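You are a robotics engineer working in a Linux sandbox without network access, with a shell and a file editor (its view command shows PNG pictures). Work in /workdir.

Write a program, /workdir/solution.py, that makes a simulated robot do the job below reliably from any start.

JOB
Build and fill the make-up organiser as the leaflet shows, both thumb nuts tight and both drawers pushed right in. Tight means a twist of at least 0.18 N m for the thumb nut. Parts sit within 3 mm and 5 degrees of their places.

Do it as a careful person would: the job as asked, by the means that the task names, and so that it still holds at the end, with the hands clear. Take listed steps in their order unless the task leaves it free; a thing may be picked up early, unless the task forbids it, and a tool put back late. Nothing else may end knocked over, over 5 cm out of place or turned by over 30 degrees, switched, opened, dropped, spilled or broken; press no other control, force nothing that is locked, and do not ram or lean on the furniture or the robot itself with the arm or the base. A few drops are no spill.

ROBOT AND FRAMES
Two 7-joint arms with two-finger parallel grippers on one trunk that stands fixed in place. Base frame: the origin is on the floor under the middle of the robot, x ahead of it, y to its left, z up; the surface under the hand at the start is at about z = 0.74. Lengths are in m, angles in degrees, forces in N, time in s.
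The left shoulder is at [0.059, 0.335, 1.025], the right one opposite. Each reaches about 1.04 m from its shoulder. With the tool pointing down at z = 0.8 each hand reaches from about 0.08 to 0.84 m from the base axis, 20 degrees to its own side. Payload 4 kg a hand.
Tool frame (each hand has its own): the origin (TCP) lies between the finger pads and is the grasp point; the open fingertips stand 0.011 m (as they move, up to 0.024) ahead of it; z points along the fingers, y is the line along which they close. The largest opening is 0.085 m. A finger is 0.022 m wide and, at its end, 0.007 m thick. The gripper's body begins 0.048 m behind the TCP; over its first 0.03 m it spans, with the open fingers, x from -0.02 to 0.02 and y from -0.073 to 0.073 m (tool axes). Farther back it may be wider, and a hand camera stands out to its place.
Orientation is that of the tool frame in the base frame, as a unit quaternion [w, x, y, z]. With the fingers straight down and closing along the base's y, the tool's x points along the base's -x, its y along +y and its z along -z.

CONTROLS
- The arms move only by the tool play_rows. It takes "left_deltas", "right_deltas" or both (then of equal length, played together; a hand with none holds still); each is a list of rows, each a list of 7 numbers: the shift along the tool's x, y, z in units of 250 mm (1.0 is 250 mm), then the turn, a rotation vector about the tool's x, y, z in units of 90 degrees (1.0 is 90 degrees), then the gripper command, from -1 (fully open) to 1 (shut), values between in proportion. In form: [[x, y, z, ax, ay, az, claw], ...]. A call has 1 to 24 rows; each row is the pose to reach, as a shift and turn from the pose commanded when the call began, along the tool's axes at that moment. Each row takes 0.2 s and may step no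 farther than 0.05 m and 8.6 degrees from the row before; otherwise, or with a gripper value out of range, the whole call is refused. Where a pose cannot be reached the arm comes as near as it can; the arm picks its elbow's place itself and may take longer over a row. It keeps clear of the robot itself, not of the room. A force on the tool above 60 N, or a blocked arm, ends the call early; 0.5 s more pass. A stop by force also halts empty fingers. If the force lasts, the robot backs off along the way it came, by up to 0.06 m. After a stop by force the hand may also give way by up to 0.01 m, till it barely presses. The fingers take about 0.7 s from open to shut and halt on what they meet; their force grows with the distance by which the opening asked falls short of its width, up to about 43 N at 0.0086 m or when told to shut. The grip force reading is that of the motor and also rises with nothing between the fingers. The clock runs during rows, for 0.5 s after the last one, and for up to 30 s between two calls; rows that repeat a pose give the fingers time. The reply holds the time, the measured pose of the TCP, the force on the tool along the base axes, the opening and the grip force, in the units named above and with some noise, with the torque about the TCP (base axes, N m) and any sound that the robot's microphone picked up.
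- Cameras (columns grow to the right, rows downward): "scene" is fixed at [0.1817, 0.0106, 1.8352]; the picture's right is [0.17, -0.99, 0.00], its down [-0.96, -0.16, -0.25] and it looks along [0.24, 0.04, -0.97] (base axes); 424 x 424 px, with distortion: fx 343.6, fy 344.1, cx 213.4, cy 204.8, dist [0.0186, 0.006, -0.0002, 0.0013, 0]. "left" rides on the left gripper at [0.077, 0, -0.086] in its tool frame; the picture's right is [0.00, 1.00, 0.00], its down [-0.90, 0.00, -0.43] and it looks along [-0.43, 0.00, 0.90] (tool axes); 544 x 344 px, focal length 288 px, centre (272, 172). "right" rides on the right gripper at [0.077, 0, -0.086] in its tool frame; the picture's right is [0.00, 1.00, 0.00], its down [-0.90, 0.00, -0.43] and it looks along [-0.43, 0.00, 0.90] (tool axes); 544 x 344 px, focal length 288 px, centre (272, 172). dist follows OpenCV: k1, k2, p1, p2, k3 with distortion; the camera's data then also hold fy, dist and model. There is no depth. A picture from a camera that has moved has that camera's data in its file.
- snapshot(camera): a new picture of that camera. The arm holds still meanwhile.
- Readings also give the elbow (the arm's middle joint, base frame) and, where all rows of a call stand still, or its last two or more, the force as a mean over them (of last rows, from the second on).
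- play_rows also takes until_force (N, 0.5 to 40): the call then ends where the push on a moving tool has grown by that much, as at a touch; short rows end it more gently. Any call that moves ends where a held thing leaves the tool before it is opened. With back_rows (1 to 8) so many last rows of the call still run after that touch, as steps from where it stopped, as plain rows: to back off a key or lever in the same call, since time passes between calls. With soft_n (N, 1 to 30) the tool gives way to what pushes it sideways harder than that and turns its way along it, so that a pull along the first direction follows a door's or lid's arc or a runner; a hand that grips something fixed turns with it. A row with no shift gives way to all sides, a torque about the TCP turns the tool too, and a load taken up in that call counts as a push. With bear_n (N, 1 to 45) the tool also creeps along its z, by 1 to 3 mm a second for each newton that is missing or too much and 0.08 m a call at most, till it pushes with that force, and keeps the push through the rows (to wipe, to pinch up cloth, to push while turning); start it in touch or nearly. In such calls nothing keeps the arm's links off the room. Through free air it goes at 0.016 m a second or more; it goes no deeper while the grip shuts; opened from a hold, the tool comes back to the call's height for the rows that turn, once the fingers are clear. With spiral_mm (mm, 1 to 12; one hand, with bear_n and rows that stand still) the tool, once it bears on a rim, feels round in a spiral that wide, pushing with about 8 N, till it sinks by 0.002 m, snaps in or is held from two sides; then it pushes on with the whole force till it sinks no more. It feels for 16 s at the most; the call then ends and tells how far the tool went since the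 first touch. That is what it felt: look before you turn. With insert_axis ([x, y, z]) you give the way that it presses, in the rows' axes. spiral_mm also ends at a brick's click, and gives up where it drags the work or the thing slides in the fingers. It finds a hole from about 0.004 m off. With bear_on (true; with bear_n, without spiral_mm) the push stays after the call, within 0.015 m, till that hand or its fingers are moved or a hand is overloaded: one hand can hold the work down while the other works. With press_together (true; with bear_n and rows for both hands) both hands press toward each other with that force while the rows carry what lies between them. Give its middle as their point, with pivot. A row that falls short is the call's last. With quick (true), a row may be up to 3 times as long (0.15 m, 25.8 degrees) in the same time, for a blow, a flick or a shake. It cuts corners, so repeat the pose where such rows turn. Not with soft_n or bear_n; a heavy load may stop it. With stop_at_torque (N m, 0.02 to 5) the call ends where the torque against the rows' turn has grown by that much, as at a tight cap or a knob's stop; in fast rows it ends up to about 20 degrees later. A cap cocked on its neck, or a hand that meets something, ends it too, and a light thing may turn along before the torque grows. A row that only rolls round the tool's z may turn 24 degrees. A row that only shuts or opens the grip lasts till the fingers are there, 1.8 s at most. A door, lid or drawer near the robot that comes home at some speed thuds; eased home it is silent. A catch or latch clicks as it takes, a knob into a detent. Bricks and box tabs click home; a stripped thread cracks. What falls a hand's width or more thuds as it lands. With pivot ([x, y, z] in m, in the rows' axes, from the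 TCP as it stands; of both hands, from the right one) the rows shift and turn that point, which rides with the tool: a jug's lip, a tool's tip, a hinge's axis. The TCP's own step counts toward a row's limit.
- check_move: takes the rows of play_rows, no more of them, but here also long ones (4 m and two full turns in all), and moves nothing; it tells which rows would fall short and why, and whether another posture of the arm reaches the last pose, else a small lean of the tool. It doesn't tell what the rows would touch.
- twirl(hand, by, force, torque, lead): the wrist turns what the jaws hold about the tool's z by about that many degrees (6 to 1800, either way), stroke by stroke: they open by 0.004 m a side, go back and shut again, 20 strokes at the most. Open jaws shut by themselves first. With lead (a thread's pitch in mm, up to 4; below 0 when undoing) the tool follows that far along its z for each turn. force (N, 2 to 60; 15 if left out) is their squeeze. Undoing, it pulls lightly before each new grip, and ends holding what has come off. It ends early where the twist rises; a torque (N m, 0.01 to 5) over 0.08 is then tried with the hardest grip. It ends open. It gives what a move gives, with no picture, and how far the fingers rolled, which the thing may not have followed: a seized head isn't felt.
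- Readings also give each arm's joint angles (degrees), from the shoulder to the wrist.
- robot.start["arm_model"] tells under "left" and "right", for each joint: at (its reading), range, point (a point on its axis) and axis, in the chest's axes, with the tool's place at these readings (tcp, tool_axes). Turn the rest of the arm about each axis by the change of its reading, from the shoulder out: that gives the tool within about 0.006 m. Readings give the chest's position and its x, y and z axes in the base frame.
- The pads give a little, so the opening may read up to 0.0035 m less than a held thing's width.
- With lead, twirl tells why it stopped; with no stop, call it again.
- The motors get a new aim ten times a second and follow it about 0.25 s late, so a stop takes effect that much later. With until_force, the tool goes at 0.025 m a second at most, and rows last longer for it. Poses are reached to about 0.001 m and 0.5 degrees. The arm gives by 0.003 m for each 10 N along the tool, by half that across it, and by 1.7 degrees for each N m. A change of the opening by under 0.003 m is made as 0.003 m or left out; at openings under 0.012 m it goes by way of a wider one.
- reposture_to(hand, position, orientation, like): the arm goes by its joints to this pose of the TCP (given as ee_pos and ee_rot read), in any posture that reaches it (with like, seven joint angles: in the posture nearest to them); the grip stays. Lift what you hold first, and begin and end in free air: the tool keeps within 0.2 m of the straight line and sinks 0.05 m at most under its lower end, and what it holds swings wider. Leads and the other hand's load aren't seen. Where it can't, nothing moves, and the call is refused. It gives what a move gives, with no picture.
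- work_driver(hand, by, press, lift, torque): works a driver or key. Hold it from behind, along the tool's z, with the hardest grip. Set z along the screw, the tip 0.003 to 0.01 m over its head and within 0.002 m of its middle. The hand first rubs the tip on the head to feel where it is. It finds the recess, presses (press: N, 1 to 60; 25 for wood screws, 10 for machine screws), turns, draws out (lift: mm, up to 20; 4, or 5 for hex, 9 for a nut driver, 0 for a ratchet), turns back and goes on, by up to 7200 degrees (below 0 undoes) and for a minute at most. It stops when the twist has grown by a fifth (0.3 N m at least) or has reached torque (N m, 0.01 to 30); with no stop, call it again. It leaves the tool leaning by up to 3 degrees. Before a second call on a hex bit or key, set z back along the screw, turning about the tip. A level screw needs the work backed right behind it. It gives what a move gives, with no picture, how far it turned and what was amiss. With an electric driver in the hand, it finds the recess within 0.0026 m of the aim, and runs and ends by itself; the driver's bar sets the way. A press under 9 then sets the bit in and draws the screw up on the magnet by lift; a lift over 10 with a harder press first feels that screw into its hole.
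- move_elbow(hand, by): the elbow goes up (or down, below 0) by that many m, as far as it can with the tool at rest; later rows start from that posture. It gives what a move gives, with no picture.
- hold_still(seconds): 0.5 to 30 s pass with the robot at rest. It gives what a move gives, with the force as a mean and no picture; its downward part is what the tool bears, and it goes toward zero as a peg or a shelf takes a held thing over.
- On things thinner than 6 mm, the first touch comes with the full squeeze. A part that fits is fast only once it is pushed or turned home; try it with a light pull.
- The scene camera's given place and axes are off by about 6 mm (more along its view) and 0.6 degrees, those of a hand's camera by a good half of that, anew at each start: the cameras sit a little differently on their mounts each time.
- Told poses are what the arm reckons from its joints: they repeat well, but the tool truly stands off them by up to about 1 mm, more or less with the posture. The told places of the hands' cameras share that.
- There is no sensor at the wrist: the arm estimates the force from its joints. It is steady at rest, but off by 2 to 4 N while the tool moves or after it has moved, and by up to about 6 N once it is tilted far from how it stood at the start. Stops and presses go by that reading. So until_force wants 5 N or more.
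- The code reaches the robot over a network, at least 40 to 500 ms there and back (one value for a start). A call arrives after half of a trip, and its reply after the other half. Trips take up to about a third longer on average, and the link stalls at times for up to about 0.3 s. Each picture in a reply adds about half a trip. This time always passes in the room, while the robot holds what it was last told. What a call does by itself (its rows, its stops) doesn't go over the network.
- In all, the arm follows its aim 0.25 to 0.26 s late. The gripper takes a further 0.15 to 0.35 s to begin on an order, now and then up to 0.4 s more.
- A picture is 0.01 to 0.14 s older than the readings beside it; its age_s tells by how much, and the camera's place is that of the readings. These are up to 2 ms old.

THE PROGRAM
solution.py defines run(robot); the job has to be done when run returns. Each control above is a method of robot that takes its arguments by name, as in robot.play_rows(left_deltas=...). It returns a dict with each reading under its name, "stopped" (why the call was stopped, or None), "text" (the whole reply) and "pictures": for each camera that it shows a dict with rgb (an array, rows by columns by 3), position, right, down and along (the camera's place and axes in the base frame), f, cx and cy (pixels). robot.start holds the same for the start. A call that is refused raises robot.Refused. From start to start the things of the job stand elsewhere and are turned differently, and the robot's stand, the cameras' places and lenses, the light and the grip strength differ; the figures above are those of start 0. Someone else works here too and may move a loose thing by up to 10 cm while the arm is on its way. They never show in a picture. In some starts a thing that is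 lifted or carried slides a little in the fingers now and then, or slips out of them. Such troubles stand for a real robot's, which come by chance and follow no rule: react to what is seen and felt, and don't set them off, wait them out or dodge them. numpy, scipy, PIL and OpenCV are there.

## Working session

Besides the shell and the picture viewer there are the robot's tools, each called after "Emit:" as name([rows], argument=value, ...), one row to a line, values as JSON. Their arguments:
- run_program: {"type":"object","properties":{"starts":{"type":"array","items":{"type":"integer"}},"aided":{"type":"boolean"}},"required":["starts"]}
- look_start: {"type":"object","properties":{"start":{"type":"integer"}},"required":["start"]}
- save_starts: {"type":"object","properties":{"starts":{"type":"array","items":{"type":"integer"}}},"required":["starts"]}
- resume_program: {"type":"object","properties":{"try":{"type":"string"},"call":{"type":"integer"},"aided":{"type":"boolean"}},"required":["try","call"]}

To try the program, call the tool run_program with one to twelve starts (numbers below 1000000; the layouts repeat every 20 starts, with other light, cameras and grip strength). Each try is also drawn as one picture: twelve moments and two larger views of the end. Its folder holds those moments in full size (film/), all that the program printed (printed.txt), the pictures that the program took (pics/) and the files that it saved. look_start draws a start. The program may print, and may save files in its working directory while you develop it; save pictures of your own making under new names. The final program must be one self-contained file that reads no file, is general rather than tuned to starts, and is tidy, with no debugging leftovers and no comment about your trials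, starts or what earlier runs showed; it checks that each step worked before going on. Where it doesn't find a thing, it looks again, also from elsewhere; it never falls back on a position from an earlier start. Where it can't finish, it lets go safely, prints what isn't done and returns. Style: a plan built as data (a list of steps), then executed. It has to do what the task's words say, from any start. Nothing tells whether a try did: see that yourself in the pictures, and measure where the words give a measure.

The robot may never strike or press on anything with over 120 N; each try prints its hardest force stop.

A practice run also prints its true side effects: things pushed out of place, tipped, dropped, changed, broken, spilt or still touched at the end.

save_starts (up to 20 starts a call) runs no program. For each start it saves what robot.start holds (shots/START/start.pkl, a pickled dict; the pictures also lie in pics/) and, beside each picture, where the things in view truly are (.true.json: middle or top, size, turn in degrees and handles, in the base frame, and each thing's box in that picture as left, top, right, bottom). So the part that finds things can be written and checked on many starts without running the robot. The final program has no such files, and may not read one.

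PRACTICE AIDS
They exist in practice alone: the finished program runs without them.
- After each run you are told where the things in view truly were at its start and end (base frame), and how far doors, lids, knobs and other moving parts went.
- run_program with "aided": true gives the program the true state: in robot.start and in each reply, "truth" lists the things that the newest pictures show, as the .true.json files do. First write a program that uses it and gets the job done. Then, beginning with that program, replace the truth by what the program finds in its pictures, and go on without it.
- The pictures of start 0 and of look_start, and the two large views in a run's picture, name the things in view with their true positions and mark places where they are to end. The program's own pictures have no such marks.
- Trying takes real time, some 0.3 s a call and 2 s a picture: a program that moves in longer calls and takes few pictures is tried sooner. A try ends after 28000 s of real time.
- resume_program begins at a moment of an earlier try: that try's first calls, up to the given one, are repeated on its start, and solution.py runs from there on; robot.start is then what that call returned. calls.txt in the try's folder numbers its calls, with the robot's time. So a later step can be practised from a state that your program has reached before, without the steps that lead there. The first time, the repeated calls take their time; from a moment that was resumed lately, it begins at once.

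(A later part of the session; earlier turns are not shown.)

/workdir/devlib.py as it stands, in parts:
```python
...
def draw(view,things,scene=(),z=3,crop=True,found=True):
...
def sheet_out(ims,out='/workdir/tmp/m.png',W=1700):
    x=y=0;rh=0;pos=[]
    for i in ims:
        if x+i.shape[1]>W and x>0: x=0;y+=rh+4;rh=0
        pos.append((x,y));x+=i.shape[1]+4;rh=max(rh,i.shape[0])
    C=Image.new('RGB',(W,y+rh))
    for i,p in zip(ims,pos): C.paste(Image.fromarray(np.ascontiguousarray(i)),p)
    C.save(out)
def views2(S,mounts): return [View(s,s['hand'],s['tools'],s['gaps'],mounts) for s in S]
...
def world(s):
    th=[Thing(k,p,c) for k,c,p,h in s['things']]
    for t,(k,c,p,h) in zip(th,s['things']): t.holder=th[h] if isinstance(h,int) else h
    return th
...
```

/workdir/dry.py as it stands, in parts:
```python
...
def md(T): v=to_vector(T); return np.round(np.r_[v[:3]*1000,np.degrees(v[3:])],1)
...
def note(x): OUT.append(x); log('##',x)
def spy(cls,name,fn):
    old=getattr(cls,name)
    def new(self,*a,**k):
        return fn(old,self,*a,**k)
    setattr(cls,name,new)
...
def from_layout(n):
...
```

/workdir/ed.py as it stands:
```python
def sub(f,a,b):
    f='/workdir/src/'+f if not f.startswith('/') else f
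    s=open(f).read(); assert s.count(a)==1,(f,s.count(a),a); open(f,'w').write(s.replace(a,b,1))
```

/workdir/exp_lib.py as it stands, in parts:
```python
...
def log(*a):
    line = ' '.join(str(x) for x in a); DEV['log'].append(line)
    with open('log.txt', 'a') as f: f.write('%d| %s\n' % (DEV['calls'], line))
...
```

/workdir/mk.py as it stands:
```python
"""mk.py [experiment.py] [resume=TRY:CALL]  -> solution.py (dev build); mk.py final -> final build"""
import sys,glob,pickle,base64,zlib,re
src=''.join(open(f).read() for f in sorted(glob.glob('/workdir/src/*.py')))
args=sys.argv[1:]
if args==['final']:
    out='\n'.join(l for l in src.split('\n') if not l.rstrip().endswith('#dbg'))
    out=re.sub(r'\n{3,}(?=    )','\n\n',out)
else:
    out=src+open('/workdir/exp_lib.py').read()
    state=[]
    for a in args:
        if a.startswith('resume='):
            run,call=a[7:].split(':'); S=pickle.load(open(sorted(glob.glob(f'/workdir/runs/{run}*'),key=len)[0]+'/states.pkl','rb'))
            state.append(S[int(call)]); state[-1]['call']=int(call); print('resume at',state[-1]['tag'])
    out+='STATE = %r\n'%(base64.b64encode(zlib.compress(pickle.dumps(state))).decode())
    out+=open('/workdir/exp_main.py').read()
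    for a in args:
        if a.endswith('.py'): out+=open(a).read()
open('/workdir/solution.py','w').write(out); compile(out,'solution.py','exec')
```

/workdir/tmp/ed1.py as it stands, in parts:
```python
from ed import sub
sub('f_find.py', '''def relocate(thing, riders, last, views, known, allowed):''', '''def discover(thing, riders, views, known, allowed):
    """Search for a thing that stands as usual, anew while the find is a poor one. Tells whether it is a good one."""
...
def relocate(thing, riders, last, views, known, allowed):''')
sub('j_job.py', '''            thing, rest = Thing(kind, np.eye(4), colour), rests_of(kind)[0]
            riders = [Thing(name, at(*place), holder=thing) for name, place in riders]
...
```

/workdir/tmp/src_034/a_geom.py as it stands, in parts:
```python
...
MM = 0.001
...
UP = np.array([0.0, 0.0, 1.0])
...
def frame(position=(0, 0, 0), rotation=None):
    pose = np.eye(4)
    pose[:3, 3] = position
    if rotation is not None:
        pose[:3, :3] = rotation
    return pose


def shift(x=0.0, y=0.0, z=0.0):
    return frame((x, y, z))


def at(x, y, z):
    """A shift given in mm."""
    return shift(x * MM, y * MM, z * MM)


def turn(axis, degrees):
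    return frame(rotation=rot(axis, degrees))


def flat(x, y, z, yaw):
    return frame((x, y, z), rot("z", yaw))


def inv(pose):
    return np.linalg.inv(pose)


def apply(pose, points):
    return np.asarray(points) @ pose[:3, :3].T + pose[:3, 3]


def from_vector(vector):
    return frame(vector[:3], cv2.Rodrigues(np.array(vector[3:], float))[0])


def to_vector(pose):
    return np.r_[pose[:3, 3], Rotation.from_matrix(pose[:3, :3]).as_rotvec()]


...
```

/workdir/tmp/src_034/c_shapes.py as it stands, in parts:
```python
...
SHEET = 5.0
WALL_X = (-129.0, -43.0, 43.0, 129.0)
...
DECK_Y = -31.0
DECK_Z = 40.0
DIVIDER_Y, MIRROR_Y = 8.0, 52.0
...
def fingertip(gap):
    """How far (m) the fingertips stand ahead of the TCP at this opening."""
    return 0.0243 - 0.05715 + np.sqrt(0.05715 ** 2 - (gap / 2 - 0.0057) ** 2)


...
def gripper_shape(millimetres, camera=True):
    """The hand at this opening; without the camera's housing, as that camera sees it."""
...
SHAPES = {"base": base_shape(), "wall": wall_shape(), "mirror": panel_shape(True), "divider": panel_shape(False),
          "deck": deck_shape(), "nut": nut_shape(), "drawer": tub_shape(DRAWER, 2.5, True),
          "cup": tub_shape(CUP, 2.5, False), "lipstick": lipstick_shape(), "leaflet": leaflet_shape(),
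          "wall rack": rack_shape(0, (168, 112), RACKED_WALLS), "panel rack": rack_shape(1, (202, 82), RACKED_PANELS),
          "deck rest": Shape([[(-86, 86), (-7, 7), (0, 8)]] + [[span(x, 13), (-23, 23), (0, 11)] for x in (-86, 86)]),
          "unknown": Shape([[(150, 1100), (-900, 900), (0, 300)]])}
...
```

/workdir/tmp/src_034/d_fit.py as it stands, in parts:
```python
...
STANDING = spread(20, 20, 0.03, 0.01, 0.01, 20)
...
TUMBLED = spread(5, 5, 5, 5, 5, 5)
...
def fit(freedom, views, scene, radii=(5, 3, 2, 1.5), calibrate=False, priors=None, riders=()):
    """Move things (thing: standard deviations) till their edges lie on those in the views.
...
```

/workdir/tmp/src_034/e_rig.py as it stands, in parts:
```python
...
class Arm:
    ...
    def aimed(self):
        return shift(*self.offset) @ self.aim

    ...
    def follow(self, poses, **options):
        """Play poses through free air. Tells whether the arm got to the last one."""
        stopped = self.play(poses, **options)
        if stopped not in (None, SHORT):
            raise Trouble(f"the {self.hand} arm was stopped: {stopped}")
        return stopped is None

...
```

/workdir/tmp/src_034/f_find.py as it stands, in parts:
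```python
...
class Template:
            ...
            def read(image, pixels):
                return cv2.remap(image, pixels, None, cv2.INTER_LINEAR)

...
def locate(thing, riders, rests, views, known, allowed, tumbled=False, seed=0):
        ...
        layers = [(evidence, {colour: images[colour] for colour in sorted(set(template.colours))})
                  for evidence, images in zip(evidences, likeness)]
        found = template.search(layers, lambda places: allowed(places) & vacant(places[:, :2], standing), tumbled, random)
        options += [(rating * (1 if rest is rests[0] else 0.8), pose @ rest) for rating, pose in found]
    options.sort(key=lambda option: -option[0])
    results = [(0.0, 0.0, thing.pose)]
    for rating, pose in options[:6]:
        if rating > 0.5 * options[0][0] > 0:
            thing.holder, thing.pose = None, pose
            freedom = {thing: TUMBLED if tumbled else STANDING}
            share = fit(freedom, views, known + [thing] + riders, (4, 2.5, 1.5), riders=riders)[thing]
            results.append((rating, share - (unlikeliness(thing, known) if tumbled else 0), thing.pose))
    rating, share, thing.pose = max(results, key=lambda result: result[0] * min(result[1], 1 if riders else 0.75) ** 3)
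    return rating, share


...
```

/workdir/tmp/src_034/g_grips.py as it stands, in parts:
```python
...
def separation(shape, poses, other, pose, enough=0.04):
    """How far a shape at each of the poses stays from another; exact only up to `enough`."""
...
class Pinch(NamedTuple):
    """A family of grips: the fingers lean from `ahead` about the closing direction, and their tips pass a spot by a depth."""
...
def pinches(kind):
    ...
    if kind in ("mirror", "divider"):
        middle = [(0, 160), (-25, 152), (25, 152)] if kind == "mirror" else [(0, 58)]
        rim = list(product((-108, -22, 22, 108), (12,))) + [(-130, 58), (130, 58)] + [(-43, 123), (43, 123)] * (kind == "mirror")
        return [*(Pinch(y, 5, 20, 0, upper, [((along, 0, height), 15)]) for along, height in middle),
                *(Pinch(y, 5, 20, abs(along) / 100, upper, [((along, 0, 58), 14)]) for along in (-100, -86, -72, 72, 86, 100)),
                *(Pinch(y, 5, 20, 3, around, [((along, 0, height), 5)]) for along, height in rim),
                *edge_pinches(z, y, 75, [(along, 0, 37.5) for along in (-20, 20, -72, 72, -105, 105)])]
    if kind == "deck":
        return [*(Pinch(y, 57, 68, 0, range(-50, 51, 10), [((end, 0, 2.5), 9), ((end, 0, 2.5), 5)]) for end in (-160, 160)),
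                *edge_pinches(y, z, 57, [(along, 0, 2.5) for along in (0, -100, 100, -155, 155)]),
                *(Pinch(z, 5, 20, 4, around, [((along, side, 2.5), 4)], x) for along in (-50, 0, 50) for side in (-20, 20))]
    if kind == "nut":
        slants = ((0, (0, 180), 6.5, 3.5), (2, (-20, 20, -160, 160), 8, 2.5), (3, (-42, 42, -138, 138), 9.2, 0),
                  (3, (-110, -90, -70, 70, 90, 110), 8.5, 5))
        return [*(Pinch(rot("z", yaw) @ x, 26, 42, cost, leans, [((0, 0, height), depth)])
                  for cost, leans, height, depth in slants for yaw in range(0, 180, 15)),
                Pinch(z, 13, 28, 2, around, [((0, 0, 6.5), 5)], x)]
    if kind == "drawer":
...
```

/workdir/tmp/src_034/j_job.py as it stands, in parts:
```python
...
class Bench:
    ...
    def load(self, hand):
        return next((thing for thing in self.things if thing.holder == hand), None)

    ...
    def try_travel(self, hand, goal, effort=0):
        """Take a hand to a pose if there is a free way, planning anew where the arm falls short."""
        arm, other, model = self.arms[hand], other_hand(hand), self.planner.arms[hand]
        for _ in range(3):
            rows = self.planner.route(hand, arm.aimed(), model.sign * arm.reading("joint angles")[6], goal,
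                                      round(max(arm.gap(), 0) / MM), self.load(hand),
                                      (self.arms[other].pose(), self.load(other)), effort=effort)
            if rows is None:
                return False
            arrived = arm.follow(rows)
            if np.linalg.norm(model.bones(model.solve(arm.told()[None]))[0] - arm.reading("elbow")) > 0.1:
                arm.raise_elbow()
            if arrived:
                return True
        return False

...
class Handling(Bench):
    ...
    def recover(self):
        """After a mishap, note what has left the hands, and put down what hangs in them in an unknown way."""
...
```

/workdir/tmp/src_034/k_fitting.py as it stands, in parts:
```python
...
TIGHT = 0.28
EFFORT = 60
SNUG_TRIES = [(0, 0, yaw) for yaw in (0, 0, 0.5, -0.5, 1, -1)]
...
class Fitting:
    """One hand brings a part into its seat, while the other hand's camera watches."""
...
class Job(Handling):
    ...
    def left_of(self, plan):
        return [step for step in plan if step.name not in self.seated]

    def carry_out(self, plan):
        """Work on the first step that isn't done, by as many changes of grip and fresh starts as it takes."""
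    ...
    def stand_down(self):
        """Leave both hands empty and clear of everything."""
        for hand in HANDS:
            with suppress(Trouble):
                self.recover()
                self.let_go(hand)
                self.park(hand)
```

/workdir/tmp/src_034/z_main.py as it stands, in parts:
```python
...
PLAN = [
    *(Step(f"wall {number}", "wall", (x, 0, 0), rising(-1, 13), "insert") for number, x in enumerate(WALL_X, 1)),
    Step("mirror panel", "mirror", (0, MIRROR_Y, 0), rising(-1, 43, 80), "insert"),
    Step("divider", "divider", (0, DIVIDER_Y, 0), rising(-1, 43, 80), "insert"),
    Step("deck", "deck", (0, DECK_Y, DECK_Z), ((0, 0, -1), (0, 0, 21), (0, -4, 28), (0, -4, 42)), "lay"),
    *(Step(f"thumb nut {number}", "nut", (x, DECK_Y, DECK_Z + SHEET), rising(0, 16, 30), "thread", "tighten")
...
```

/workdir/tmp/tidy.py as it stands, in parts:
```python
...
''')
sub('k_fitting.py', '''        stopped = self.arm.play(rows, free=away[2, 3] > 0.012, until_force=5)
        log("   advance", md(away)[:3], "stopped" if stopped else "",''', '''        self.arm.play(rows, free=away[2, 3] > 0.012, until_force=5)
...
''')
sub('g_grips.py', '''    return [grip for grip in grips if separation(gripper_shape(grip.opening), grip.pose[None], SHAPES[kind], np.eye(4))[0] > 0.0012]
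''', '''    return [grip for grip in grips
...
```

```bash
cd /workdir; cat > t108.py <<'EOF'
from devlib import *
scene=[(SHAPES['base'],np.eye(4))]+[(SHAPES['wall'],at(x,0,0)) for x in WALL_X]+[(SHAPES['divider'],at(0,DIVIDER_Y,0)),(SHAPES['mirror'],at(0,MIRROR_Y,0))]
seat=at(0,DECK_Y,DECK_Z); y=np.array([0,1.,0])
def contact(pose):
    tip=fingertip(.057)/MM
    P=apply(pose,np.array([(-11,0,tip),(11,0,tip),(11,0,tip-37),(-11,0,tip-37)])*MM)[:,[0,2]]/MM
    a,poly=cv2.intersectConvexConvex(P.astype(np.float32),np.array([(-168,0),(168,0),(168,5),(-168,5)],np.float32))
    poly=poly.reshape(-1,2); c=(poly.max(0)+poly.min(0))/2
    return a,np.linalg.norm(poly-c,axis=1).mean(),np.ptp(poly[:,0]),c[0],poly[:,0].min()
rows=[]
for x,depth,lean in product(np.arange(153,161.1,.5),(4,5,6,7,8,9,10),range(-50,51,5)):
    along=Rotation.from_rotvec(np.radians(lean)*y).apply(-UP)
    axes=np.c_[np.cross(y,along),y,along]
    pose=frame(np.array((x,0,2.5))*MM+along*(depth*MM-fingertip(.057)),axes)
    gaps=[]
    for size,poses in ((68,[seat@at(0,0,-1)@pose@shift(z=-b) for b in (0,.025,.05)]),(57,[seat@at(*o)@pose for o in ((0,0,-1),(0,0,10),(0,0,21),(0,-4,28),(0,-4,42))])):
        gaps.append(min(separation(gripper_shape(size),np.array(poses),*s).min() for s in scene))
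    a,r,L,c,lo=contact(pose)
    rows.append((r/c*160,x,depth,lean,min(gaps)/MM,a,r,L,c,lo))
rows=np.array(rows)
for r in rows[(rows[:,1]==160)&(rows[:,2]==9)&np.isin(rows[:,3],(0,10,20,30,-10))]: print(r.round(1))
for lean in range(-20,51,5):
  for g in (1.3,2.0):
    s=rows[(rows[:,3]==lean)&(rows[:,4]>g)]
    if len(s): print(lean,g,s[s[:,7].argmax()].round(1), s[s[:,0].argmax()].round(1))
EOF
OMP_NUM_THREADS=1 python t108.py
```

```text
[ 10.  160.    9.  -10.   -6.4  95.8   9.9  19.6 158.2 148.4]
[  9.9 160.    9.    0.   -2.   95.    9.8  19.  158.5 149. ]
[ 10.  160.    9.   10.    3.7  95.8   9.9  19.6 158.2 148.4]
[ 10.3 160.    9.   20.    4.6  98.5  10.2  20.6 157.7 147.4]
[ 10.9 160.    9.   30.    4.  103.5  10.7  22.  157.  146. ]
0 1.3 [ 11.2 157.5   4.    0.    1.5 107.5  11.   21.5 157.2 146.5] [ 11.2 157.5   4.    0.    1.5 107.5  11.   21.5 157.2 146.5]
0 2.0 [ 10.7 158.5   4.    0.    2.5 102.5  10.6  20.5 157.8 147.5] [ 10.7 158.5   4.    0.    2.5 102.5  10.6  20.5 157.8 147.5]
5 1.3 [ 11.7 155.    5.    5.    1.6 110.4  11.3  22.5 155.  143.7] [ 11.7 155.    5.    5.    1.6 110.4  11.3  22.5 155.  143.7]
5 2.0 [ 11.6 155.5   5.    5.    2.1 110.4  11.3  22.5 155.5 144.2] [ 11.6 155.5   5.    5.    2.1 110.4  11.3  22.5 155.5 144.2]
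10 1.3 [ 11.8 155.5   5.   10.    1.8 111.7  11.4  23.2 155.5 143.9] [ 11.8 155.5   5.   10.    1.8 111.7  11.4  23.2 155.5 143.9]
10 2.0 [ 11.7 156.    5.   10.    2.3 111.7  11.4  23.2 156.  144.4] [ 11.7 156.    5.   10.    2.3 111.7  11.4  23.2 156.  144.4]
15 1.3 [ 12.  155.5   6.   15.    1.3 113.9  11.7  24.1 155.5 143.4] [ 12.1 156.    6.   15.    1.8 113.9  11.8  24.1 156.  143.9]
15 2.0 [ 11.8 156.    5.   15.    2.1 113.3  11.5  23.9 156.  144.1] [ 11.9 156.5   6.   15.    2.3 113.3  11.6  23.6 156.2 144.4]
20 1.3 [ 11.6 155.5   5.   20.    1.5 113.2  11.3  24.5 155.7 143.5] [ 12.1 156.5   8.   20.    1.4 115.3  11.8  24.1 155.9 143.9]
20 2.0 [ 11.8 156.5   6.   20.    2.1 114.7  11.5  23.9 156.1 144.1] [ 11.9 157.    7.   20.    2.3 113.5  11.7  23.6 156.2 144.4]
25 1.3 [ 11.2 155.    4.   25.    1.3 105.1  10.9  24.7 155.7 143.3] [ 12.3 157.    8.   25.    1.6 115.7  11.9  24.3 155.8 143.7]
25 2.0 [ 11.9 157.    7.   25.    2.1 114.8  11.6  23.9 156.  144.1] [ 11.9 157.    7.   25.    2.1 114.8  11.6  23.9 156.  144.1]
30 1.3 [ 11.2 155.    4.   30.    1.5 102.1  10.9  24.5 155.7 143.5] [ 12.2 157.5   9.   30.    1.5 116.   11.9  24.5 155.7 143.5]
30 2.0 [ 10.8 156.    4.   30.    2.5  99.3  10.6  23.5 156.2 144.5] [ 11.7 158.5   9.   30.    2.5 111.   11.4  23.5 156.2 144.5]
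35 1.3 [ 12.  157.5   9.   35.    1.3 117.4  11.7  24.7 155.7 143.3] [ 12.  157.5   9.   35.    1.3 117.4  11.7  24.7 155.7 143.3]
35 2.0 [ 11.3 156.5   6.   35.    2.  108.5  11.   24.  156.  144. ] [ 11.6 159.   10.   35.    2.3 111.7  11.3  23.7 156.1 144.3]
40 1.3 [ 11.8 157.    8.   40.    1.4 114.8  11.4  24.6 155.7 143.4] [ 11.8 157.    8.   40.    1.4 114.8  11.4  24.6 155.7 143.4]
40 2.0 [ 11.4 157.    7.   40.    2.1 108.8  11.1  23.9 156.  144.1] [ 11.5 159.   10.   40.    2.1 113.1  11.2  23.9 156.1 144.1]
45 1.3 [ 11.9 157.5   9.   45.    1.4 115.   11.6  24.6 155.7 143.4] [ 11.9 157.5   9.   45.    1.4 115.   11.6  24.6 155.7 143.4]
45 2.0 [ 11.5 157.5   8.   45.    2.1 108.9  11.2  23.9 156.  144.1] [ 11.5 157.5   8.   45.    2.1 108.9  11.2  23.9 156.  144.1]
50 1.3 [ 11.7 157.5   9.   50.    1.5 111.2  11.4  24.3 155.8 143.7] [ 11.8 158.5  10.   50.    1.8 112.5  11.5  24.2 155.9 143.8]
50 2.0 [ 11.4 158.    9.   50.    2.  108.7  11.2  23.8 156.1 144.2] [ 11.5 159.   10.   50.    2.3 110.   11.3  23.7 156.1 144.3]
```

```bash
cd /workdir; cat src/a_geom.py; cat ed.py; cat lg.sh; cat tr.sh
```

```text
"""Builds the make-up organiser and fills it, as its leaflet shows.

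The hand cameras find the parts by fitting models of them to pictures. For each step of PLAN one hand fetches the
part and brings it into its seat while the other hand's camera watches; the seat is checked before the next step.
A part that was moved, has slid or has fallen is looked for and fetched anew.
"""
from collections import Counter
from contextlib import suppress
from functools import lru_cache
from itertools import product
from typing import NamedTuple, Sequence

import cv2
import numpy as np
from scipy.spatial.transform import Rotation

MM = 0.001
HANDS = ("left", "right")
TABLE = 0.74
UP = np.array([0.0, 0.0, 1.0])


# ---------------------------------------------------------------- geometry

def rot(axis, degrees):
    return Rotation.from_euler(axis, degrees, degrees=True).as_matrix()


def frame(position=(0, 0, 0), rotation=None):
    pose = np.eye(4)
    pose[:3, 3] = position
    if rotation is not None:
        pose[:3, :3] = rotation
    return pose


def shift(x=0.0, y=0.0, z=0.0):
    return frame((x, y, z))


def at(x, y, z):
    """A shift given in mm."""
    return shift(x * MM, y * MM, z * MM)


def turn(axis, degrees):
    return frame(rotation=rot(axis, degrees))


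def flat(x, y, z, yaw):
    return frame((x, y, z), rot("z", yaw))


def inv(pose):
    return np.linalg.inv(pose)


def apply(pose, points):
    return np.asarray(points) @ pose[:3, :3].T + pose[:3, 3]


def from_vector(vector):
    return frame(vector[:3], cv2.Rodrigues(np.array(vector[3:], float))[0])


def to_vector(pose):
    return np.r_[pose[:3, 3], Rotation.from_matrix(pose[:3, :3]).as_rotvec()]


def yaw_of(pose):
    return np.degrees(np.arctan2(pose[1, 0], pose[0, 0]))


def wrap(degrees, period=360.0):
    return (degrees + period / 2) % period - period / 2


def apart(a, b):
    """Distance (m) and angle (degrees) between two poses."""
    step = to_vector(inv(a) @ b)
    return np.linalg.norm(step[:3]), np.degrees(np.linalg.norm(step[3:]))


def unit(vector):
    return vector / (np.linalg.norm(vector, axis=-1, keepdims=True) + 1e-12)


def moved(poses, vectors):
    """Poses shifted along the base's axes."""
    poses = np.array(poses)
    poses[..., :3, 3] += vectors
    return poses


def between(start, end, pace=0.04):
    """Poses along the straight way to `end`, no farther apart than `pace` m and 7.5 degrees."""
    distance, angle = apart(start, end)
    count = max(1, int(np.ceil(max(distance / pace, angle / 7.5))))
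    step = to_vector(inv(start) @ end)
    return np.array([start @ from_vector(step * row / count) for row in range(1, count + 1)])
def sub(f,a,b):
    f='/workdir/src/'+f if not f.startswith('/') else f
    s=open(f).read(); assert s.count(a)==1,(f,s.count(a),a); open(f,'w').write(s.replace(a,b,1))
#!/bin/bash
# lg.sh RUN [from-pattern]
if [ -d runs/$1 ]; then d=runs/$1; else d=$(ls -d runs/$1* | head -1); fi
cat $d/log.txt | sed -n "/${2:-.}/,\$p" | grep -v 'note play_rows .*force on the tool changed' | grep -v 'note move_elbow' | sed -e 's/  */ /g' -e 's/\[ /[/g' | cut -c1-${W:-230} | head -${N:-60}
#!/bin/bash
for d in runs/$1_*; do echo "$(basename $d): $(grep -aE '!!' $d/log.txt | sed -e 's/^[0-9]*| //' -e 's/!! //' -e 's/trouble //' -e 's/\[.*//' -e 's/arm was stopped: stopped in row [0-9]* ([a-z]* hand)//' | grep -v 'on purpose' | cut -c1-50 | uniq -c | sed -e 's/^ *1 //' -e 's/^ *//' | tr '\n' '|' | cut -c1-${W:-420})"; done
```

```bash
cd /workdir; cat > tmp/e.py <<'EOF'
from ed import sub
sub('g_grips.py','''        return [*(Pinch(y, 57, 68, 0, range(-50, 51, 10), [((end, 0, 2.5), 9), ((end, 0, 2.5), 5)]) for end in (-160, 160)),
''','''        return [*(Pinch(y, 57, 68, 0, end * np.arange(15, 36, 5), [((157 * end, 0, 2.5), 7)]) for end in (-1, 1)),
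                *(Pinch(y, 57, 68, 2, range(-50, 51, 10), [((end, 0, 2.5), 9), ((end, 0, 2.5), 5)]) for end in (-159, 159)),
''')
sub('f_find.py','''            thing.holder, thing.pose = None, pose
            freedom = {thing: TUMBLED if tumbled else STANDING}
''','''            flipped = thing.kind == "deck" and pose[2, 2] < 0
            thing.holder, thing.pose = None, pose @ at(0, 0, 2 * SHEET) @ turn("y", 180) if flipped else pose
            freedom = {thing: TUMBLED if tumbled else STANDING}
''')
sub('k_fitting.py','EFFORT = 60','EFFORT = 100')
sub('j_job.py','''        """Take a hand to a pose if there is a free way, planning anew where the arm falls short."""
''','''        """Take a hand to a pose if there is a free way, planning anew where the arm falls short.

        The deck is held by one end, so it is carried at half speed.
        """
''')
sub('j_job.py','''            arrived = arm.follow(rows)
''','''            if self.load(hand) and self.load(hand).kind == "deck":
                rows = np.array([pose for last, row in zip([arm.aimed(), *rows], rows)
                                 for pose in (last @ from_vector(to_vector(inv(last) @ row) / 2), row)])
            arrived = arm.follow(rows)
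''')
EOF
PYTHONPATH=/workdir python tmp/e.py; cat > t109.py <<'EOF'
import sys; sys.argv=['dry.py']
exec(open('/workdir/dry.py').read().split("if __name__")[0])
def _g(old,self,hand,thing,grip,*a,**k):
    if thing.kind=='deck': note(str(md(grip.pose))+'c%.1f'%grip.cost)
    return old(self,hand,thing,grip,*a,**k)
spy(Job,'grasp',_g)
import os
for a in os.environ['L'].split():
    job=from_layout(int(a)); OUT.clear()
    for step in PLAN[:6]:
        t=next(t for t in job.things if t.kind==step.kind and t.holder is not job.base); t.holder,t.pose=job.base,at(*step.seat); job.seated[step.name]=Fitting(job,'left',step,t,np.eye(4))
    try: job.carry_out(PLAN[:7])
    except Trouble as e: note('!!%s'%e)
    print(a,' '.join(OUT),flush=True)
EOF
cat tmp/firsts.txt; (L="0 1 2 3 4 5 6 7 8 9" OMP_NUM_THREADS=1 python t109.py > tmp/o1.txt 2>&1 & L="10 11 12 13 14 15 16 17 18 19" OMP_NUM_THREADS=1 python t109.py > tmp/o2.txt 2>&1; wait); cat tmp/o1.txt tmp/o2.txt | sed 's/  */ /g' | cut -c1-220
```

```text
022_start20:76 022_start21:72 021_start2:76 021_start3:74 021_start4:75 022_start25:78 020_start6:73 022_start27:70 021_start8:75 021_start9:78 021_start10:76 021_start11:76 020_start12:74 021_start13:76 022_start34:76 020_start15:72 022_start36:78 020_start17:76 022_start38:75 022_start39:710 [161.3 0. 14.3 177.3 0. -31.3]c0.3 Lde
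1 [-162.3 0. 13.9 0. 155. 0. ]c0.0 Lde
2 [161.3 0. 14.3 177.3 0. -31.3]c0.3 Lde
3 [162.3 0. 13.9 175.7 0. -39. ]c0.0 Lde
4 [-162.3 0. 13.9 0. 155. 0. ]c0.0 Lde (blind)
5 [-162.3 0. 13.9 0. 155. 0. ]c0.0 Lde
6 [161.3 0. 14.3 177.3 0. -31.3]c0.3 Lde
7 [162.3 0. 13.9 175.7 0. -39. ]c0.0 Rde
8 [162.3 0. 13.9 175.7 0. -39. ]c0.0 Lde
9 [161.3 0. 14.3 177.3 0. -31.3]c0.3 Lde
10 [-162.3 0. 13.9 0. 155. 0. ]c0.0 Lde
11 [-162.3 0. 13.9 0. 155. 0. ]c0.0 Lde
12 [161.3 0. 14.3 177.3 0. -31.3]c0.3 Lde
13 [-162.3 0. 13.9 0. 155. 0. ]c0.0 Lde
14 [161.3 0. 14.3 177.3 0. -31.3]c0.3 Lde
15 [162.3 0. 13.9 175.7 0. -39. ]c0.0 Rde
16 [-161.3 0. 14.3 0. 160. 0. ]c0.3 Lde
17 [-161.3 0. 14.3 0. 160. 0. ]c0.3 Lde (blind)
18 [162.3 0. 13.9 175.7 0. -39. ]c0.0 Lde
19 [-161.3 0. 14.3 0. 160. 0. ]c0.3 Lde
```

```bash
cd /workdir; cat > x9.py <<'EOF'

def script(job):
    job.recover()
    last = job.left_of(PLAN)[0]
    try: job.carry_out([s for s in PLAN if s.name in job.seated] + [last]); print('done', last.name)
    except Trouble as e: log('!! FAILED', e); print(last.name, repr(e))
    job.stand_down()
EOF
python mk.py x9.py resume=035_start105:290 resume=035_start50:440 resume=031_start76:267 resume=035_start106:289; ls -d runs/035_start105* runs/035_start50* runs/031_start76* runs/035_start106*
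```

```text
resume at deck
resume at deck
resume at deck
resume at deck
runs/031_start76
runs/035_start105
runs/035_start106
runs/035_start50
```

Emit:
resume_program(try="035_start105", call=290)

```text
start 105: the program ran to its end; ended at 658 s after 49 calls; force stops 0; side effects: none; picture: runs/036_start105/film.png
truly, at the start (base frame, m): organiser base middle [0.649, 0.168, 0.777], turned -68.0 degrees; stepped wall panel middle [0.622, 0.585, 0.789], turned -87.0 degrees; stepped wall panel middle [0.624, 0.543, 0.789], turned -87.0 degrees; stepped wall panel middle [0.626, 0.501, 0.789], turned -87.0 degrees; stepped wall panel middle [0.629, 0.459, 0.789], turned -87.0 degrees; slotted divider middle [0.659, -0.059, 0.785], turned 176.0 degrees; mirror panel middle [0.656, -0.103, 0.837], turned 176.0 degrees; deck board middle [0.45, 0.185, 0.753], turned -95.0 degrees; small drawer middle [0.504, 0.459, 0.759], turned -87.0 degrees; brush cup middle [0.721, -0.321, 0.789], turned 37.0 degrees; small drawer middle [0.473, 0.571, 0.759], turned -92.0 degrees; brush cup middle [0.817, -0.223, 0.789], turned 118.0 degrees; lipstick middle [0.428, -0.182, 0.781], turned -90.0 degrees; lipstick middle [0.669, -0.187, 0.781], turned -104.0 degrees; lipstick middle [0.521, -0.201, 0.781], turned -64.0 degrees; thumb nut middle [0.587, -0.193, 0.746], turned 49.0 degrees
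truly, at the end (base frame, m): organiser base middle [0.649, 0.168, 0.777], turned -68.0 degrees; stepped wall panel middle [0.603, 0.289, 0.79], turned -68.0 degrees; stepped wall panel middle [0.634, 0.209, 0.79], turned -68.0 degrees; stepped wall panel middle [0.666, 0.129, 0.79], turned -69.0 degrees; stepped wall panel middle [0.697, 0.049, 0.79], turned -68.0 degrees; slotted divider middle [0.657, 0.171, 0.794], turned 112.0 degrees; mirror panel middle [0.697, 0.187, 0.845], turned -68.0 degrees; deck board middle [0.62, 0.156, 0.799], turned -68.0 degrees; small drawer middle [0.504, 0.459, 0.759], turned -87.0 degrees; brush cup middle [0.721, -0.321, 0.789], turned 37.0 degrees; small drawer middle [0.473, 0.571, 0.759], turned -92.0 degrees; brush cup middle [0.817, -0.223, 0.789], turned 118.0 degrees; lipstick middle [0.428, -0.182, 0.781], turned -90.0 degrees; lipstick middle [0.669, -0.187, 0.781], turned -104.0 degrees; lipstick middle [0.521, -0.201, 0.781], turned -64.0 degrees; thumb nut middle [0.587, -0.193, 0.746], turned 49.0 degrees
done deck
```

Emit:
resume_program(try="035_start50", call=440)

```text
start 50: the program ran to its end; ended at 933 s after 49 calls; force stops 0; side effects: none; picture: runs/037_start50/film.png
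truly, at the start (base frame, m): organiser base middle [0.574, 0.107, 0.777], turned -93.0 degrees; stepped wall panel middle [0.621, 0.508, 0.789], turned -90.0 degrees; stepped wall panel middle [0.621, 0.466, 0.789], turned -90.0 degrees; stepped wall panel middle [0.621, 0.424, 0.789], turned -90.0 degrees; stepped wall panel middle [0.621, 0.382, 0.789], turned -90.0 degrees; slotted divider middle [0.545, -0.114, 0.785], turned -180.0 degrees; mirror panel middle [0.545, -0.158, 0.837], turned -180.0 degrees; deck board middle [0.397, 0.192, 0.753], turned -91.0 degrees; small drawer middle [0.496, 0.389, 0.759], turned -109.0 degrees; brush cup middle [0.423, -0.332, 0.789], turned 178.0 degrees; small drawer middle [0.61, 0.617, 0.759], turned -54.0 degrees; brush cup middle [0.566, -0.238, 0.789], turned 51.0 degrees; lipstick middle [0.509, -0.337, 0.781], turned -111.0 degrees; lipstick middle [0.369, -0.154, 0.781], turned -56.0 degrees; lipstick middle [0.572, -0.307, 0.781], turned -94.0 degrees; thumb nut middle [0.419, -0.229, 0.746], turned -75.0 degrees
truly, at the end (base frame, m): organiser base middle [0.574, 0.107, 0.777], turned -93.0 degrees; stepped wall panel middle [0.573, 0.063, 0.79], turned -93.0 degrees; stepped wall panel middle [0.578, 0.149, 0.79], turned -93.0 degrees; stepped wall panel middle [0.582, 0.235, 0.79], turned -93.0 degrees; stepped wall panel middle [0.569, -0.023, 0.79], turned -93.0 degrees; slotted divider middle [0.583, 0.106, 0.793], turned -93.0 degrees; mirror panel middle [0.626, 0.104, 0.845], turned -93.0 degrees; deck board middle [0.543, 0.108, 0.799], turned -93.0 degrees; small drawer middle [0.496, 0.389, 0.759], turned -109.0 degrees; brush cup middle [0.423, -0.332, 0.789], turned 178.0 degrees; small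 drawer middle [0.61, 0.617, 0.759], turned -54.0 degrees; brush cup middle [0.566, -0.238, 0.789], turned 51.0 degrees; lipstick middle [0.509, -0.337, 0.781], turned -111.0 degrees; lipstick middle [0.369, -0.154, 0.781], turned -56.0 degrees; lipstick middle [0.572, -0.307, 0.781], turned -94.0 degrees; thumb nut middle [0.419, -0.229, 0.746], turned -75.0 degrees
done deck
```

Emit:
resume_program(try="031_start76", call=267)

```text
start 76: the program ran to its end; ended at 608 s after 53 calls; force stops 0; side effects: none; picture: runs/038_start76/film.png
truly, at the start (base frame, m): organiser base middle [0.559, 0.081, 0.777], turned -95.0 degrees; stepped wall panel middle [0.658, 0.426, 0.789], turned -93.0 degrees; stepped wall panel middle [0.656, 0.384, 0.789], turned -93.0 degrees; stepped wall panel middle [0.654, 0.342, 0.789], turned -93.0 degrees; stepped wall panel middle [0.652, 0.3, 0.789], turned -93.0 degrees; slotted divider middle [0.504, -0.168, 0.785], turned 180.0 degrees; mirror panel middle [0.504, -0.212, 0.837], turned 180.0 degrees; deck board middle [0.413, 0.067, 0.753], turned -92.0 degrees; small drawer middle [0.391, 0.361, 0.759], turned 161.0 degrees; brush cup middle [0.71, -0.303, 0.789], turned 99.0 degrees; small drawer middle [0.457, 0.477, 0.759], turned -56.0 degrees; brush cup middle [0.39, -0.476, 0.789], turned 93.0 degrees; lipstick middle [0.542, -0.385, 0.781], turned -82.0 degrees; lipstick middle [0.51, -0.283, 0.781], turned -67.0 degrees; lipstick middle [0.559, -0.318, 0.781], turned -73.0 degrees; thumb nut middle [0.327, -0.215, 0.746], turned 175.0 degrees
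truly, at the end (base frame, m): organiser base middle [0.559, 0.081, 0.777], turned -95.0 degrees; stepped wall panel middle [0.572, 0.21, 0.79], turned -95.0 degrees; stepped wall panel middle [0.564, 0.124, 0.79], turned -95.0 degrees; stepped wall panel middle [0.557, 0.038, 0.79], turned -95.0 degrees; stepped wall panel middle [0.549, -0.047, 0.79], turned -95.0 degrees; slotted divider middle [0.568, 0.081, 0.793], turned 85.0 degrees; mirror panel middle [0.611, 0.076, 0.845], turned -95.0 degrees; deck board middle [0.529, 0.084, 0.799], turned -95.0 degrees; small drawer middle [0.391, 0.361, 0.759], turned 161.0 degrees; brush cup middle [0.71, -0.303, 0.789], turned 99.0 degrees; small drawer middle [0.457, 0.477, 0.759], turned -56.0 degrees; brush cup middle [0.39, -0.476, 0.789], turned 93.0 degrees; lipstick middle [0.542, -0.385, 0.781], turned -82.0 degrees; lipstick middle [0.51, -0.283, 0.781], turned -67.0 degrees; lipstick middle [0.559, -0.318, 0.781], turned -73.0 degrees; thumb nut middle [0.327, -0.215, 0.746], turned 175.0 degrees
done deck
```

```bash
cd /workdir; for r in 036 037 038; do echo == $r; N=30 W=150 ./lg.sh $r | grep -E 'deck|ends|trouble|spiral'; done
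```

```text
== 036
290| == checkpoint deck clock 571.0 real 176
294| refit deck 0.99 [0.42 0.18 0.27 0. -0.02 -0.01]
298| refit deck 0.99 [0.15 -0.02 -0.01 0.01 -0.01 0.01]
299| grasp left deck err [-0.32 -0.48 0.39 -0.01 0.01 0.25] gap 0.0569 57 [-162.31 0. 13.88 0. 155. 0. ]
303| measure deck 1 1.0 held [-0.74 -0.13 0.13 0.11 1.77 0.26] 0.0569
303| == checkpoint held deck clock 590.2 real 185
309| measure deck 2 0.9 held [-2.75 -0.29 -0.23 0. 8.64 0.25] 0.0569
313| measure deck 2 0.89 held [-3.83 -0.47 -0.66 -0.06 13.31 0.26] 0.0569
317| measure deck 2 0.85 held [-4.44 -0.24 -0.85 0.02 15.88 0.3 ] 0.0569
321| measure deck 2 0.87 held [-5.57 -0.87 -0.22 0.01 18.23 0.13] 0.0569
326| measure deck 2 0.83 held [-6.02 0.01 -0.25 -0.06 19.85 0.38] 0.0569
326| ends 8.60088075737427 3.369396509084669
330| measure deck 2 0.86 held [-5.39 0.07 -0.91 -0.06 19.34 0.39] 0.0569
330| ends -0.04363889522590998 0.6136694621188862
332| == checkpoint let go deck clock 644.1 real 237
== 037
440| == checkpoint deck clock 853.0 real 249
445| refit deck 0.98 [0.47 -0.18 -0.16 -0. -0.03 0.02]
449| refit deck 1.0 [-0.29 -0.17 -0.06 -0. 0. -0.02]
450| grasp left deck err [-0.13 -0.21 0.38 -0.12 -0.06 -0.03] gap 0.0568 57 [162.31 0. 13.88 175.73 0. -38.96]
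454| measure deck 1 1.0 held [-0.04 -0.12 -0.01 0.08 0.12 -0.01] 0.0568
454| == checkpoint held deck clock 878.3 real 259
460| measure deck 2 0.94 held [-0.43 -0.09 0.44 0.02 0.11 0.1 ] 0.0568
464| measure deck 2 0.96 held [-0.43 -0.09 0.38 0.04 0.22 0.06] 0.0568
468| measure deck 2 0.93 held [-0.27 -0.12 0.17 0.03 0.32 0.02] 0.0568
472| measure deck 2 0.92 held [-0.26 -0.11 0.14 0.03 0.36 0.01] 0.0568
477| measure deck 2 0.9 held [-0.16 -0.05 0.01 0.04 0.51 0.1 ] 0.0568
477| ends 9.257720152087366 11.6725674020437
481| measure deck 2 0.91 held [-0.26 0.24 0.47 0.05 0.13 0.29] 0.0568
481| ends 0.003433718880644309 0.9283898120532627
483| == checkpoint let go deck clock 920.1 real 287
486| inspect deck 0.92 0 [-0. -0.4 0.13 -0.12 -0.04 0.01]
== 038
267| == checkpoint deck clock 514.8 real 156
273| refit deck 1.0 [0.22 -0.18 0. 0.01 0. -0.01]
277| refit deck 1.0 [0.47 -0.04 0.03 -0. -0. 0.05]
278| grasp left deck err [-0.07 -0.32 0.35 0.05 0.04 -0.08] gap 0.0568 57 [-161.29 0. 14.3 0. 160. 0. ]
282| measure deck 1 0.97 held [-0.18 -0.28 0.19 0.1 0.27 -0.09] 0.0568
282| == checkpoint held deck clock 542.2 real 168
291| measure deck 2 0.95 held [-0.6 -0.16 0.83 0.22 0.09 0.21] 0.0568
295| measure deck 2 0.83 held [-0.54 -0.19 0.94 0.22 -0.23 0.45] 0.0568
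299| measure deck 2 0.94 held [-0.5 -0.18 0.67 0.22 0.24 0.24] 0.0568
303| measure deck 2 0.96 held [-0.35 -0.24 0.48 0.17 0.29 0.08] 0.0568
308| measure deck 2 0.94 held [-0.76 -0.24 0.94 0.16 0.66 0.1 ] 0.0568
308| ends 9.335016015919829 10.007981892381244
312| measure deck 2 0.89 held [-0.71 0.14 1.09 0.13 0.59 0.2 ] 0.0568
312| ends -0.3415267876242485 -0.7109856131798136
314| == checkpoint let go deck clock 594.7 real 203
317| inspect deck 0.89 0 [-0.13 0.14 0.01 0.03 -0.14 -0.03]
```

```bash
cd /workdir; mkdir -p tmp/old && sed -e "s#/workdir/src/#/workdir/tmp/src_034/#" dry.py > tmp/old/dry.py && sed -e "s#/workdir/dry.py#/workdir/tmp/old/dry.py#" t109.py > tmp/old/t109.py; ls tmp/src_034 | head -3; L="4 17" OMP_NUM_THREADS=1 python tmp/old/t109.py | sed 's/  */ /g'; grep -n "checkpoint\|trouble\|refind\|located\|examined" runs/035_start50/log.txt | sed -n '/deck clock/,$p' | sed 's/  */ /g' | cut -c1-130 | head -40
```

```text
a_geom.py
b_arm.py
c_shapes.py
4 [-165. 0. 16.2 0. 160. 0. ]c0.5 Lde
17 [-165. 0. 16.2 0. 160. 0. ]c0.5 Lde (blind)
228:440| == checkpoint deck clock 852.4 real 677
234:454| == checkpoint held deck clock 878.3 real 687
239:459| !! trouble the deck has turned in the fingers
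240:459| == checkpoint trouble clock 886.7 real 699
245:465| !! trouble the deck isn't in the hand as it was
246:465| == checkpoint trouble clock 906.7 real 711
247:466| == checkpoint held deck clock 909.6 real 712
249:467| !! trouble the left arm was stopped: stopped in row 9 (left hand): the held thing left the tool; the commanded pose is no
250:467| == checkpoint trouble clock 912.4 real 714
253:480| located False 0.53 0.86 [464.95 126.76 750.99 0. -0. 78.83]
255:487| examined True [467.27 126. 748.37 -7.06 -8. 78.73]
256:487| refind deck [467.27 126. 748.37 -7.06 -8. 78.73] moved [ 12.19 -6.92 -158.63 -14.67 9.05 2.21]
262:503| !! trouble the right arm was stopped: stopped in row 20 (right hand): the held thing left the tool; the commanded pose is
263:503| == checkpoint trouble clock 983.3 real 745
266:516| located False 0.29 0.71 [ 362. -86.6 740.01 0. 0. -172.2 ]
267:516| located True 0.34 0.69 [ 361.63 -86.91 744.08 8.05 -0.49 -172.33]
268:516| located True 0.37 0.68 [ 361.62 -86.91 744.11 8.06 -0.48 -172.32]
269:516| located True 0.37 0.68 [ 361.62 -86.91 744.11 8.06 -0.41 -172.32]
270:516| located True 0.33 0.68 [ 361.64 -86.91 744.07 8.07 -0.52 -172.33]
272:523| located False 0.33 0.62 [361.64 -87.17 740.02 0. -0. 7.56]
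273:523| located True 0.37 0.69 [ 362.08 -87.99 742.72 8.1 -0.61 -172.33]
274:523| located True 0.35 0.69 [362.08 -87.98 742.72 -0.39 -5.37 7.49]
275:523| located True 0.4 0.69 [ 362.09 -87.99 742.73 8.11 -0.69 -172.33]
276:523| located True 0.33 0.76 [ 359.89 -86.94 749.79 6. 1.31 -172.49]
277:523| examined True [ 359.53 -87.04 750.88 4.49 5.72 -172.49]
278:523| refind deck [ 359.53 -87.04 750.88 4.49 5.72 -172.49] moved [ -51.74 -79.9 -276.84 -1.89 6.6 -146.65]
281:529| !! trouble the deck isn't where it was
282:529| == checkpoint trouble clock 1057.1 real 794
284:542| located False 0.33 0.68 [361.61 -87.55 740.01 0. -0. 8.27]
285:542| located True 0.39 0.79 [360.06 -87.93 754.25 -11.45 174.52 -3.72]
286:542| located True 0.42 0.79 [360.01 -87.93 754.27 -11.46 174.52 -3.69]
287:542| located True 0.41 0.79 [360.14 -87.88 754.22 177.5 11.69 7.82]
288:542| located True 0.38 0.76 [360.13 -87.99 754.38 175.82 11.48 7.99]
291:550| examined True [360.58 -88.08 753.38 -11.27 174.85 -3.99]
292:550| refind deck [360.58 -88.08 753.38 -11.27 174.85 -3.99] moved [ -1.04 1. 2.51 -173.49 -0.36 2.05]
303:582| !! trouble the fingers didn't close on the deck
304:582| == checkpoint trouble clock 1173.1 real 846
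307:603| examined True [361.35 -88.72 752.46 -11.29 173.95 -4.73]
308:603| refind deck [361.35 -88.72 752.46 -11.29 173.95 -4.73] moved [-0.61 -0.69 1. 0.55 -0.84 -0.05]
313:615| !! trouble the fingers didn't close on the deck
```

```bash
cd /workdir; cat > t110.py <<'EOF'
from devlib import *
S=load('035_start50'); S=[s for s in S if 503<s['call']<=523]; print([s['call'] for s in S])
V=views2(S,S[-1]['mounts']); W=world(S[-1]); deck=next(t for t in W if t.kind=='deck'); known=[t for t in W if t is not deck]
for dx in range(-16,17,4):
    deck.holder=None; deck.pose=flat(.362,-.0866,.74,-172.2)@at(dx,0,0)
    sh=fit({deck:STANDING},V,W,(4,2.5,1.5))[deck]; p=deck.pose; 
    sh2=fit({deck:TUMBLED},V,W,(4,2.5,1.5))[deck]
    print(dx,round(sh,2),md(p),round(sh2,2),md(deck.pose))
deck.pose=flat(.362,-.0866,.74,-172.2); fit({deck:STANDING},V,W,(4,2.5,1.5))
sheet_out([draw(v,[deck],W,z=2) for v in V[-3:]])
EOF
OMP_NUM_THREADS=1 python t110.py; sed -n '/^def nearby/,/^def /p;/^def best_fit/,/^def /p;/^def fit/,/^def /p' src/d_fit.py; grep -n "^STANDING\|^TUMBLED\|^JOLTED\|^SLID" src/*.py
```

```text
[509, 513, 516, 519, 523]
-16 0.44 [ 377.31  -85.04  740.01   -0.     -0.   -172.62] 0.47 [ 375.21  -85.89  741.8     3.75   -4.38 -172.74]
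-12 0.49 [ 372.03  -85.79  740.02    0.     -0.   -172.37] 0.62 [ 369.43  -86.69  742.97    3.56    1.18 -172.51]
-8 0.55 [ 368.02  -86.37  740.04    0.      0.   -172.35] 0.66 [ 366.69  -87.22  742.33    6.13   -2.31 -172.48]
-4 0.57 [ 366.52  -86.57  739.98    0.      0.   -172.39] 0.75 [ 364.02  -86.75  739.62    5.65   -0.85 -172.42]
0 0.63 [ 361.69  -87.15  740.02    0.01    0.   -172.41] 0.99 [ 362.07  -87.97  742.71    8.09   -0.6  -172.33]
4 0.56 [ 359.66  -87.42  740.02    0.      0.   -172.32] 0.98 [ 362.05  -88.02  742.75    8.12   -0.89 -172.32]
8 0.45 [ 353.49  -88.51  740.02   -0.     -0.   -172.53] 0.54 [ 354.01  -89.05  741.72    6.07   -2.56 -172.44]
12 0.44 [ 352.04  -88.79  740.01   -0.     -0.   -172.59] 0.52 [ 354.02  -89.04  742.05    4.5    -3.81 -172.58]
16 0.45 [ 344.44  -89.96  740.      0.      0.   -172.45] 0.6 [ 343.2   -90.46  740.98    7.41   -0.6  -172.3 ]
def fit(freedom, views, scene, radii=(5, 3, 2, 1.5), calibrate=False, priors=None, riders=()):
    """Move things (thing: standard deviations) till their edges lie on those in the views.

    The edges of `riders` count for the things that hold them. The last view is taken as true, the
    others may be off by the arm's error. With `calibrate` the cameras' mounts move too. A held
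    thing's edges don't count where those of another could be taken for them. Gives for each thing
    the share of its edge points that were found.
    """
    things = list(freedom)
    watched = things + [rider for rider in riders if rider not in freedom]
    hands = sorted({view.hand for view in views}) if calibrate else []
    mounts = views[0].mounts
    for view in views:
        view.error = np.eye(4)
        if calibrate:
            view.error = alignment(view, watched, scene)
    loose = views if calibrate else views[:-1]
    blocks = things + loose + hands
    pivots = {thing: thing.pivot() for thing in things}
    origins = {thing: (priors or {}).get(thing, thing.pose) for thing in things}
    arm_errors = [ARM_ERROR * (1 if calibrate or view.hand == views[-1].hand else 4) for view in loose]
    stiffness = np.concatenate([freedom[thing] for thing in things] + arm_errors + [MOUNT_ERROR] * len(hands)) ** -2.0
    for radius in radii:
        sightings = [Sighting(thing, view, scene) for thing in watched for view in views]
        for held, other in product(sightings, sightings):
            if held.view is other.view and held.thing.holder in HANDS and other.thing is not held.thing:
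                held.keep(~(held.spacing(other) < radius + 1).any(1))
        sightings = [sighting for sighting in sightings if len(sighting.points)]
        for sighting in sightings:
            sighting.search(max(radius, round(3 * sighting.grain) / 2))
        for scale in radius * np.array([1.0, 0.6, 0.4, 0.3]):
            errors = [inv(pivots[thing]) @ thing.pose @ inv(origins[thing]) @ pivots[thing] for thing in things]
            errors += [view.error for view in loose] + [inv(CAMERA_MOUNT) @ mounts[hand] for hand in hands]
            normal = np.diag(stiffness)
            pull = -stiffness * np.concatenate([to_vector(error) for error in errors])
            for sighting in sightings:
                thing, view, misses = sighting.thing, sighting.view, sighting.misses()
                columns = {}
                for mover in (thing, thing.holder):
                    if mover in freedom:
                        pivot = mover.placed(view.tools) @ inv(mover.pose) @ pivots[mover]
                        columns[blocks.index(mover)] = sighting.slopes(inv(view.camera(thing)) @ pivot)
                if view in loose and thing.holder != view.hand:
                    columns[blocks.index(view)] = -sighting.slopes(inv(mounts[view.hand]))
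                if calibrate:
                    columns[blocks.index(view.hand)] = -sighting.slopes(np.eye(4))
                weights = sighting.strength / (1 + (misses / max(scale, 0.45 * sighting.grain)) ** 2) ** 2
                weights /= 0.3 ** 2 + 0.12 ** 2 * np.bincount(sighting.groups, weights)[sighting.groups]
                slopes = np.hstack(list(columns.values()))
                index = np.concatenate([np.arange(6 * block, 6 * block + 6) for block in columns])
                swelling = sighting.swelling()
                weighted = slopes.T * weights
                weighted -= np.outer(weighted @ swelling, weights * swelling) / (weights @ swelling ** 2 + 1)
                normal[np.ix_(index, index)] += weighted @ slopes
                pull[index] += weighted @ misses
            for block, step in zip(blocks, np.linalg.solve(normal, pull).reshape(-1, 6)):
                if isinstance(block, Thing):
                    block.pose = pivots[block] @ from_vector(step) @ inv(pivots[block]) @ block.pose
                elif isinstance(block, View):
                    block.error = block.error @ from_vector(step)
                else:
                    mounts[block] = mounts[block] @ from_vector(step)
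    shares = {}
    for thing in things:
        own = [s for s in sightings if s.thing is thing or s.thing.holder is thing and s.thing not in freedom]
        hits = np.concatenate([sighting.hits() for sighting in own] + [np.zeros(0)])
        shares[thing] = hits.sum() / max(len(hits), 15)
    return shares


def calibrate_mounts(views, scene):
def best_fit(thing, poses, freedom, views, scene, radii=(4, 3, 2, 1.5), riders=()):
    """Fit a thing from each of these poses and keep the best outcome; the first has a head start. Gives its share."""
    outcomes = []
    for thing.pose in poses:
        share = fit({thing: freedom}, views, scene, radii, riders=riders)[thing]
        outcomes.append((share + 0.06 * (not outcomes), share, thing.pose))
    _, share, thing.pose = max(outcomes, key=lambda outcome: outcome[0])
    return share


def nearby(pose):
def nearby(pose):
    """A pose and those a wall's thickness beside it, from which a fit may settle on other edges."""
    return [pose @ at(x, y, 0) for x, y in product((0, -2.4, 2.4), repeat=2)]


def edge_share(thing, pose, views, scene, radius):
src/d_fit.py:152:STANDING = spread(20, 20, 0.03, 0.01, 0.01, 20)
src/d_fit.py:153:SLID = spread(3, 3, 0.3, 0.05, 0.05, 2)
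src/d_fit.py:154:JOLTED = spread(1.5, 1.5, 3, 1.5, 1.5, 1.5)
src/d_fit.py:155:TUMBLED = spread(5, 5, 5, 5, 5, 5)
```

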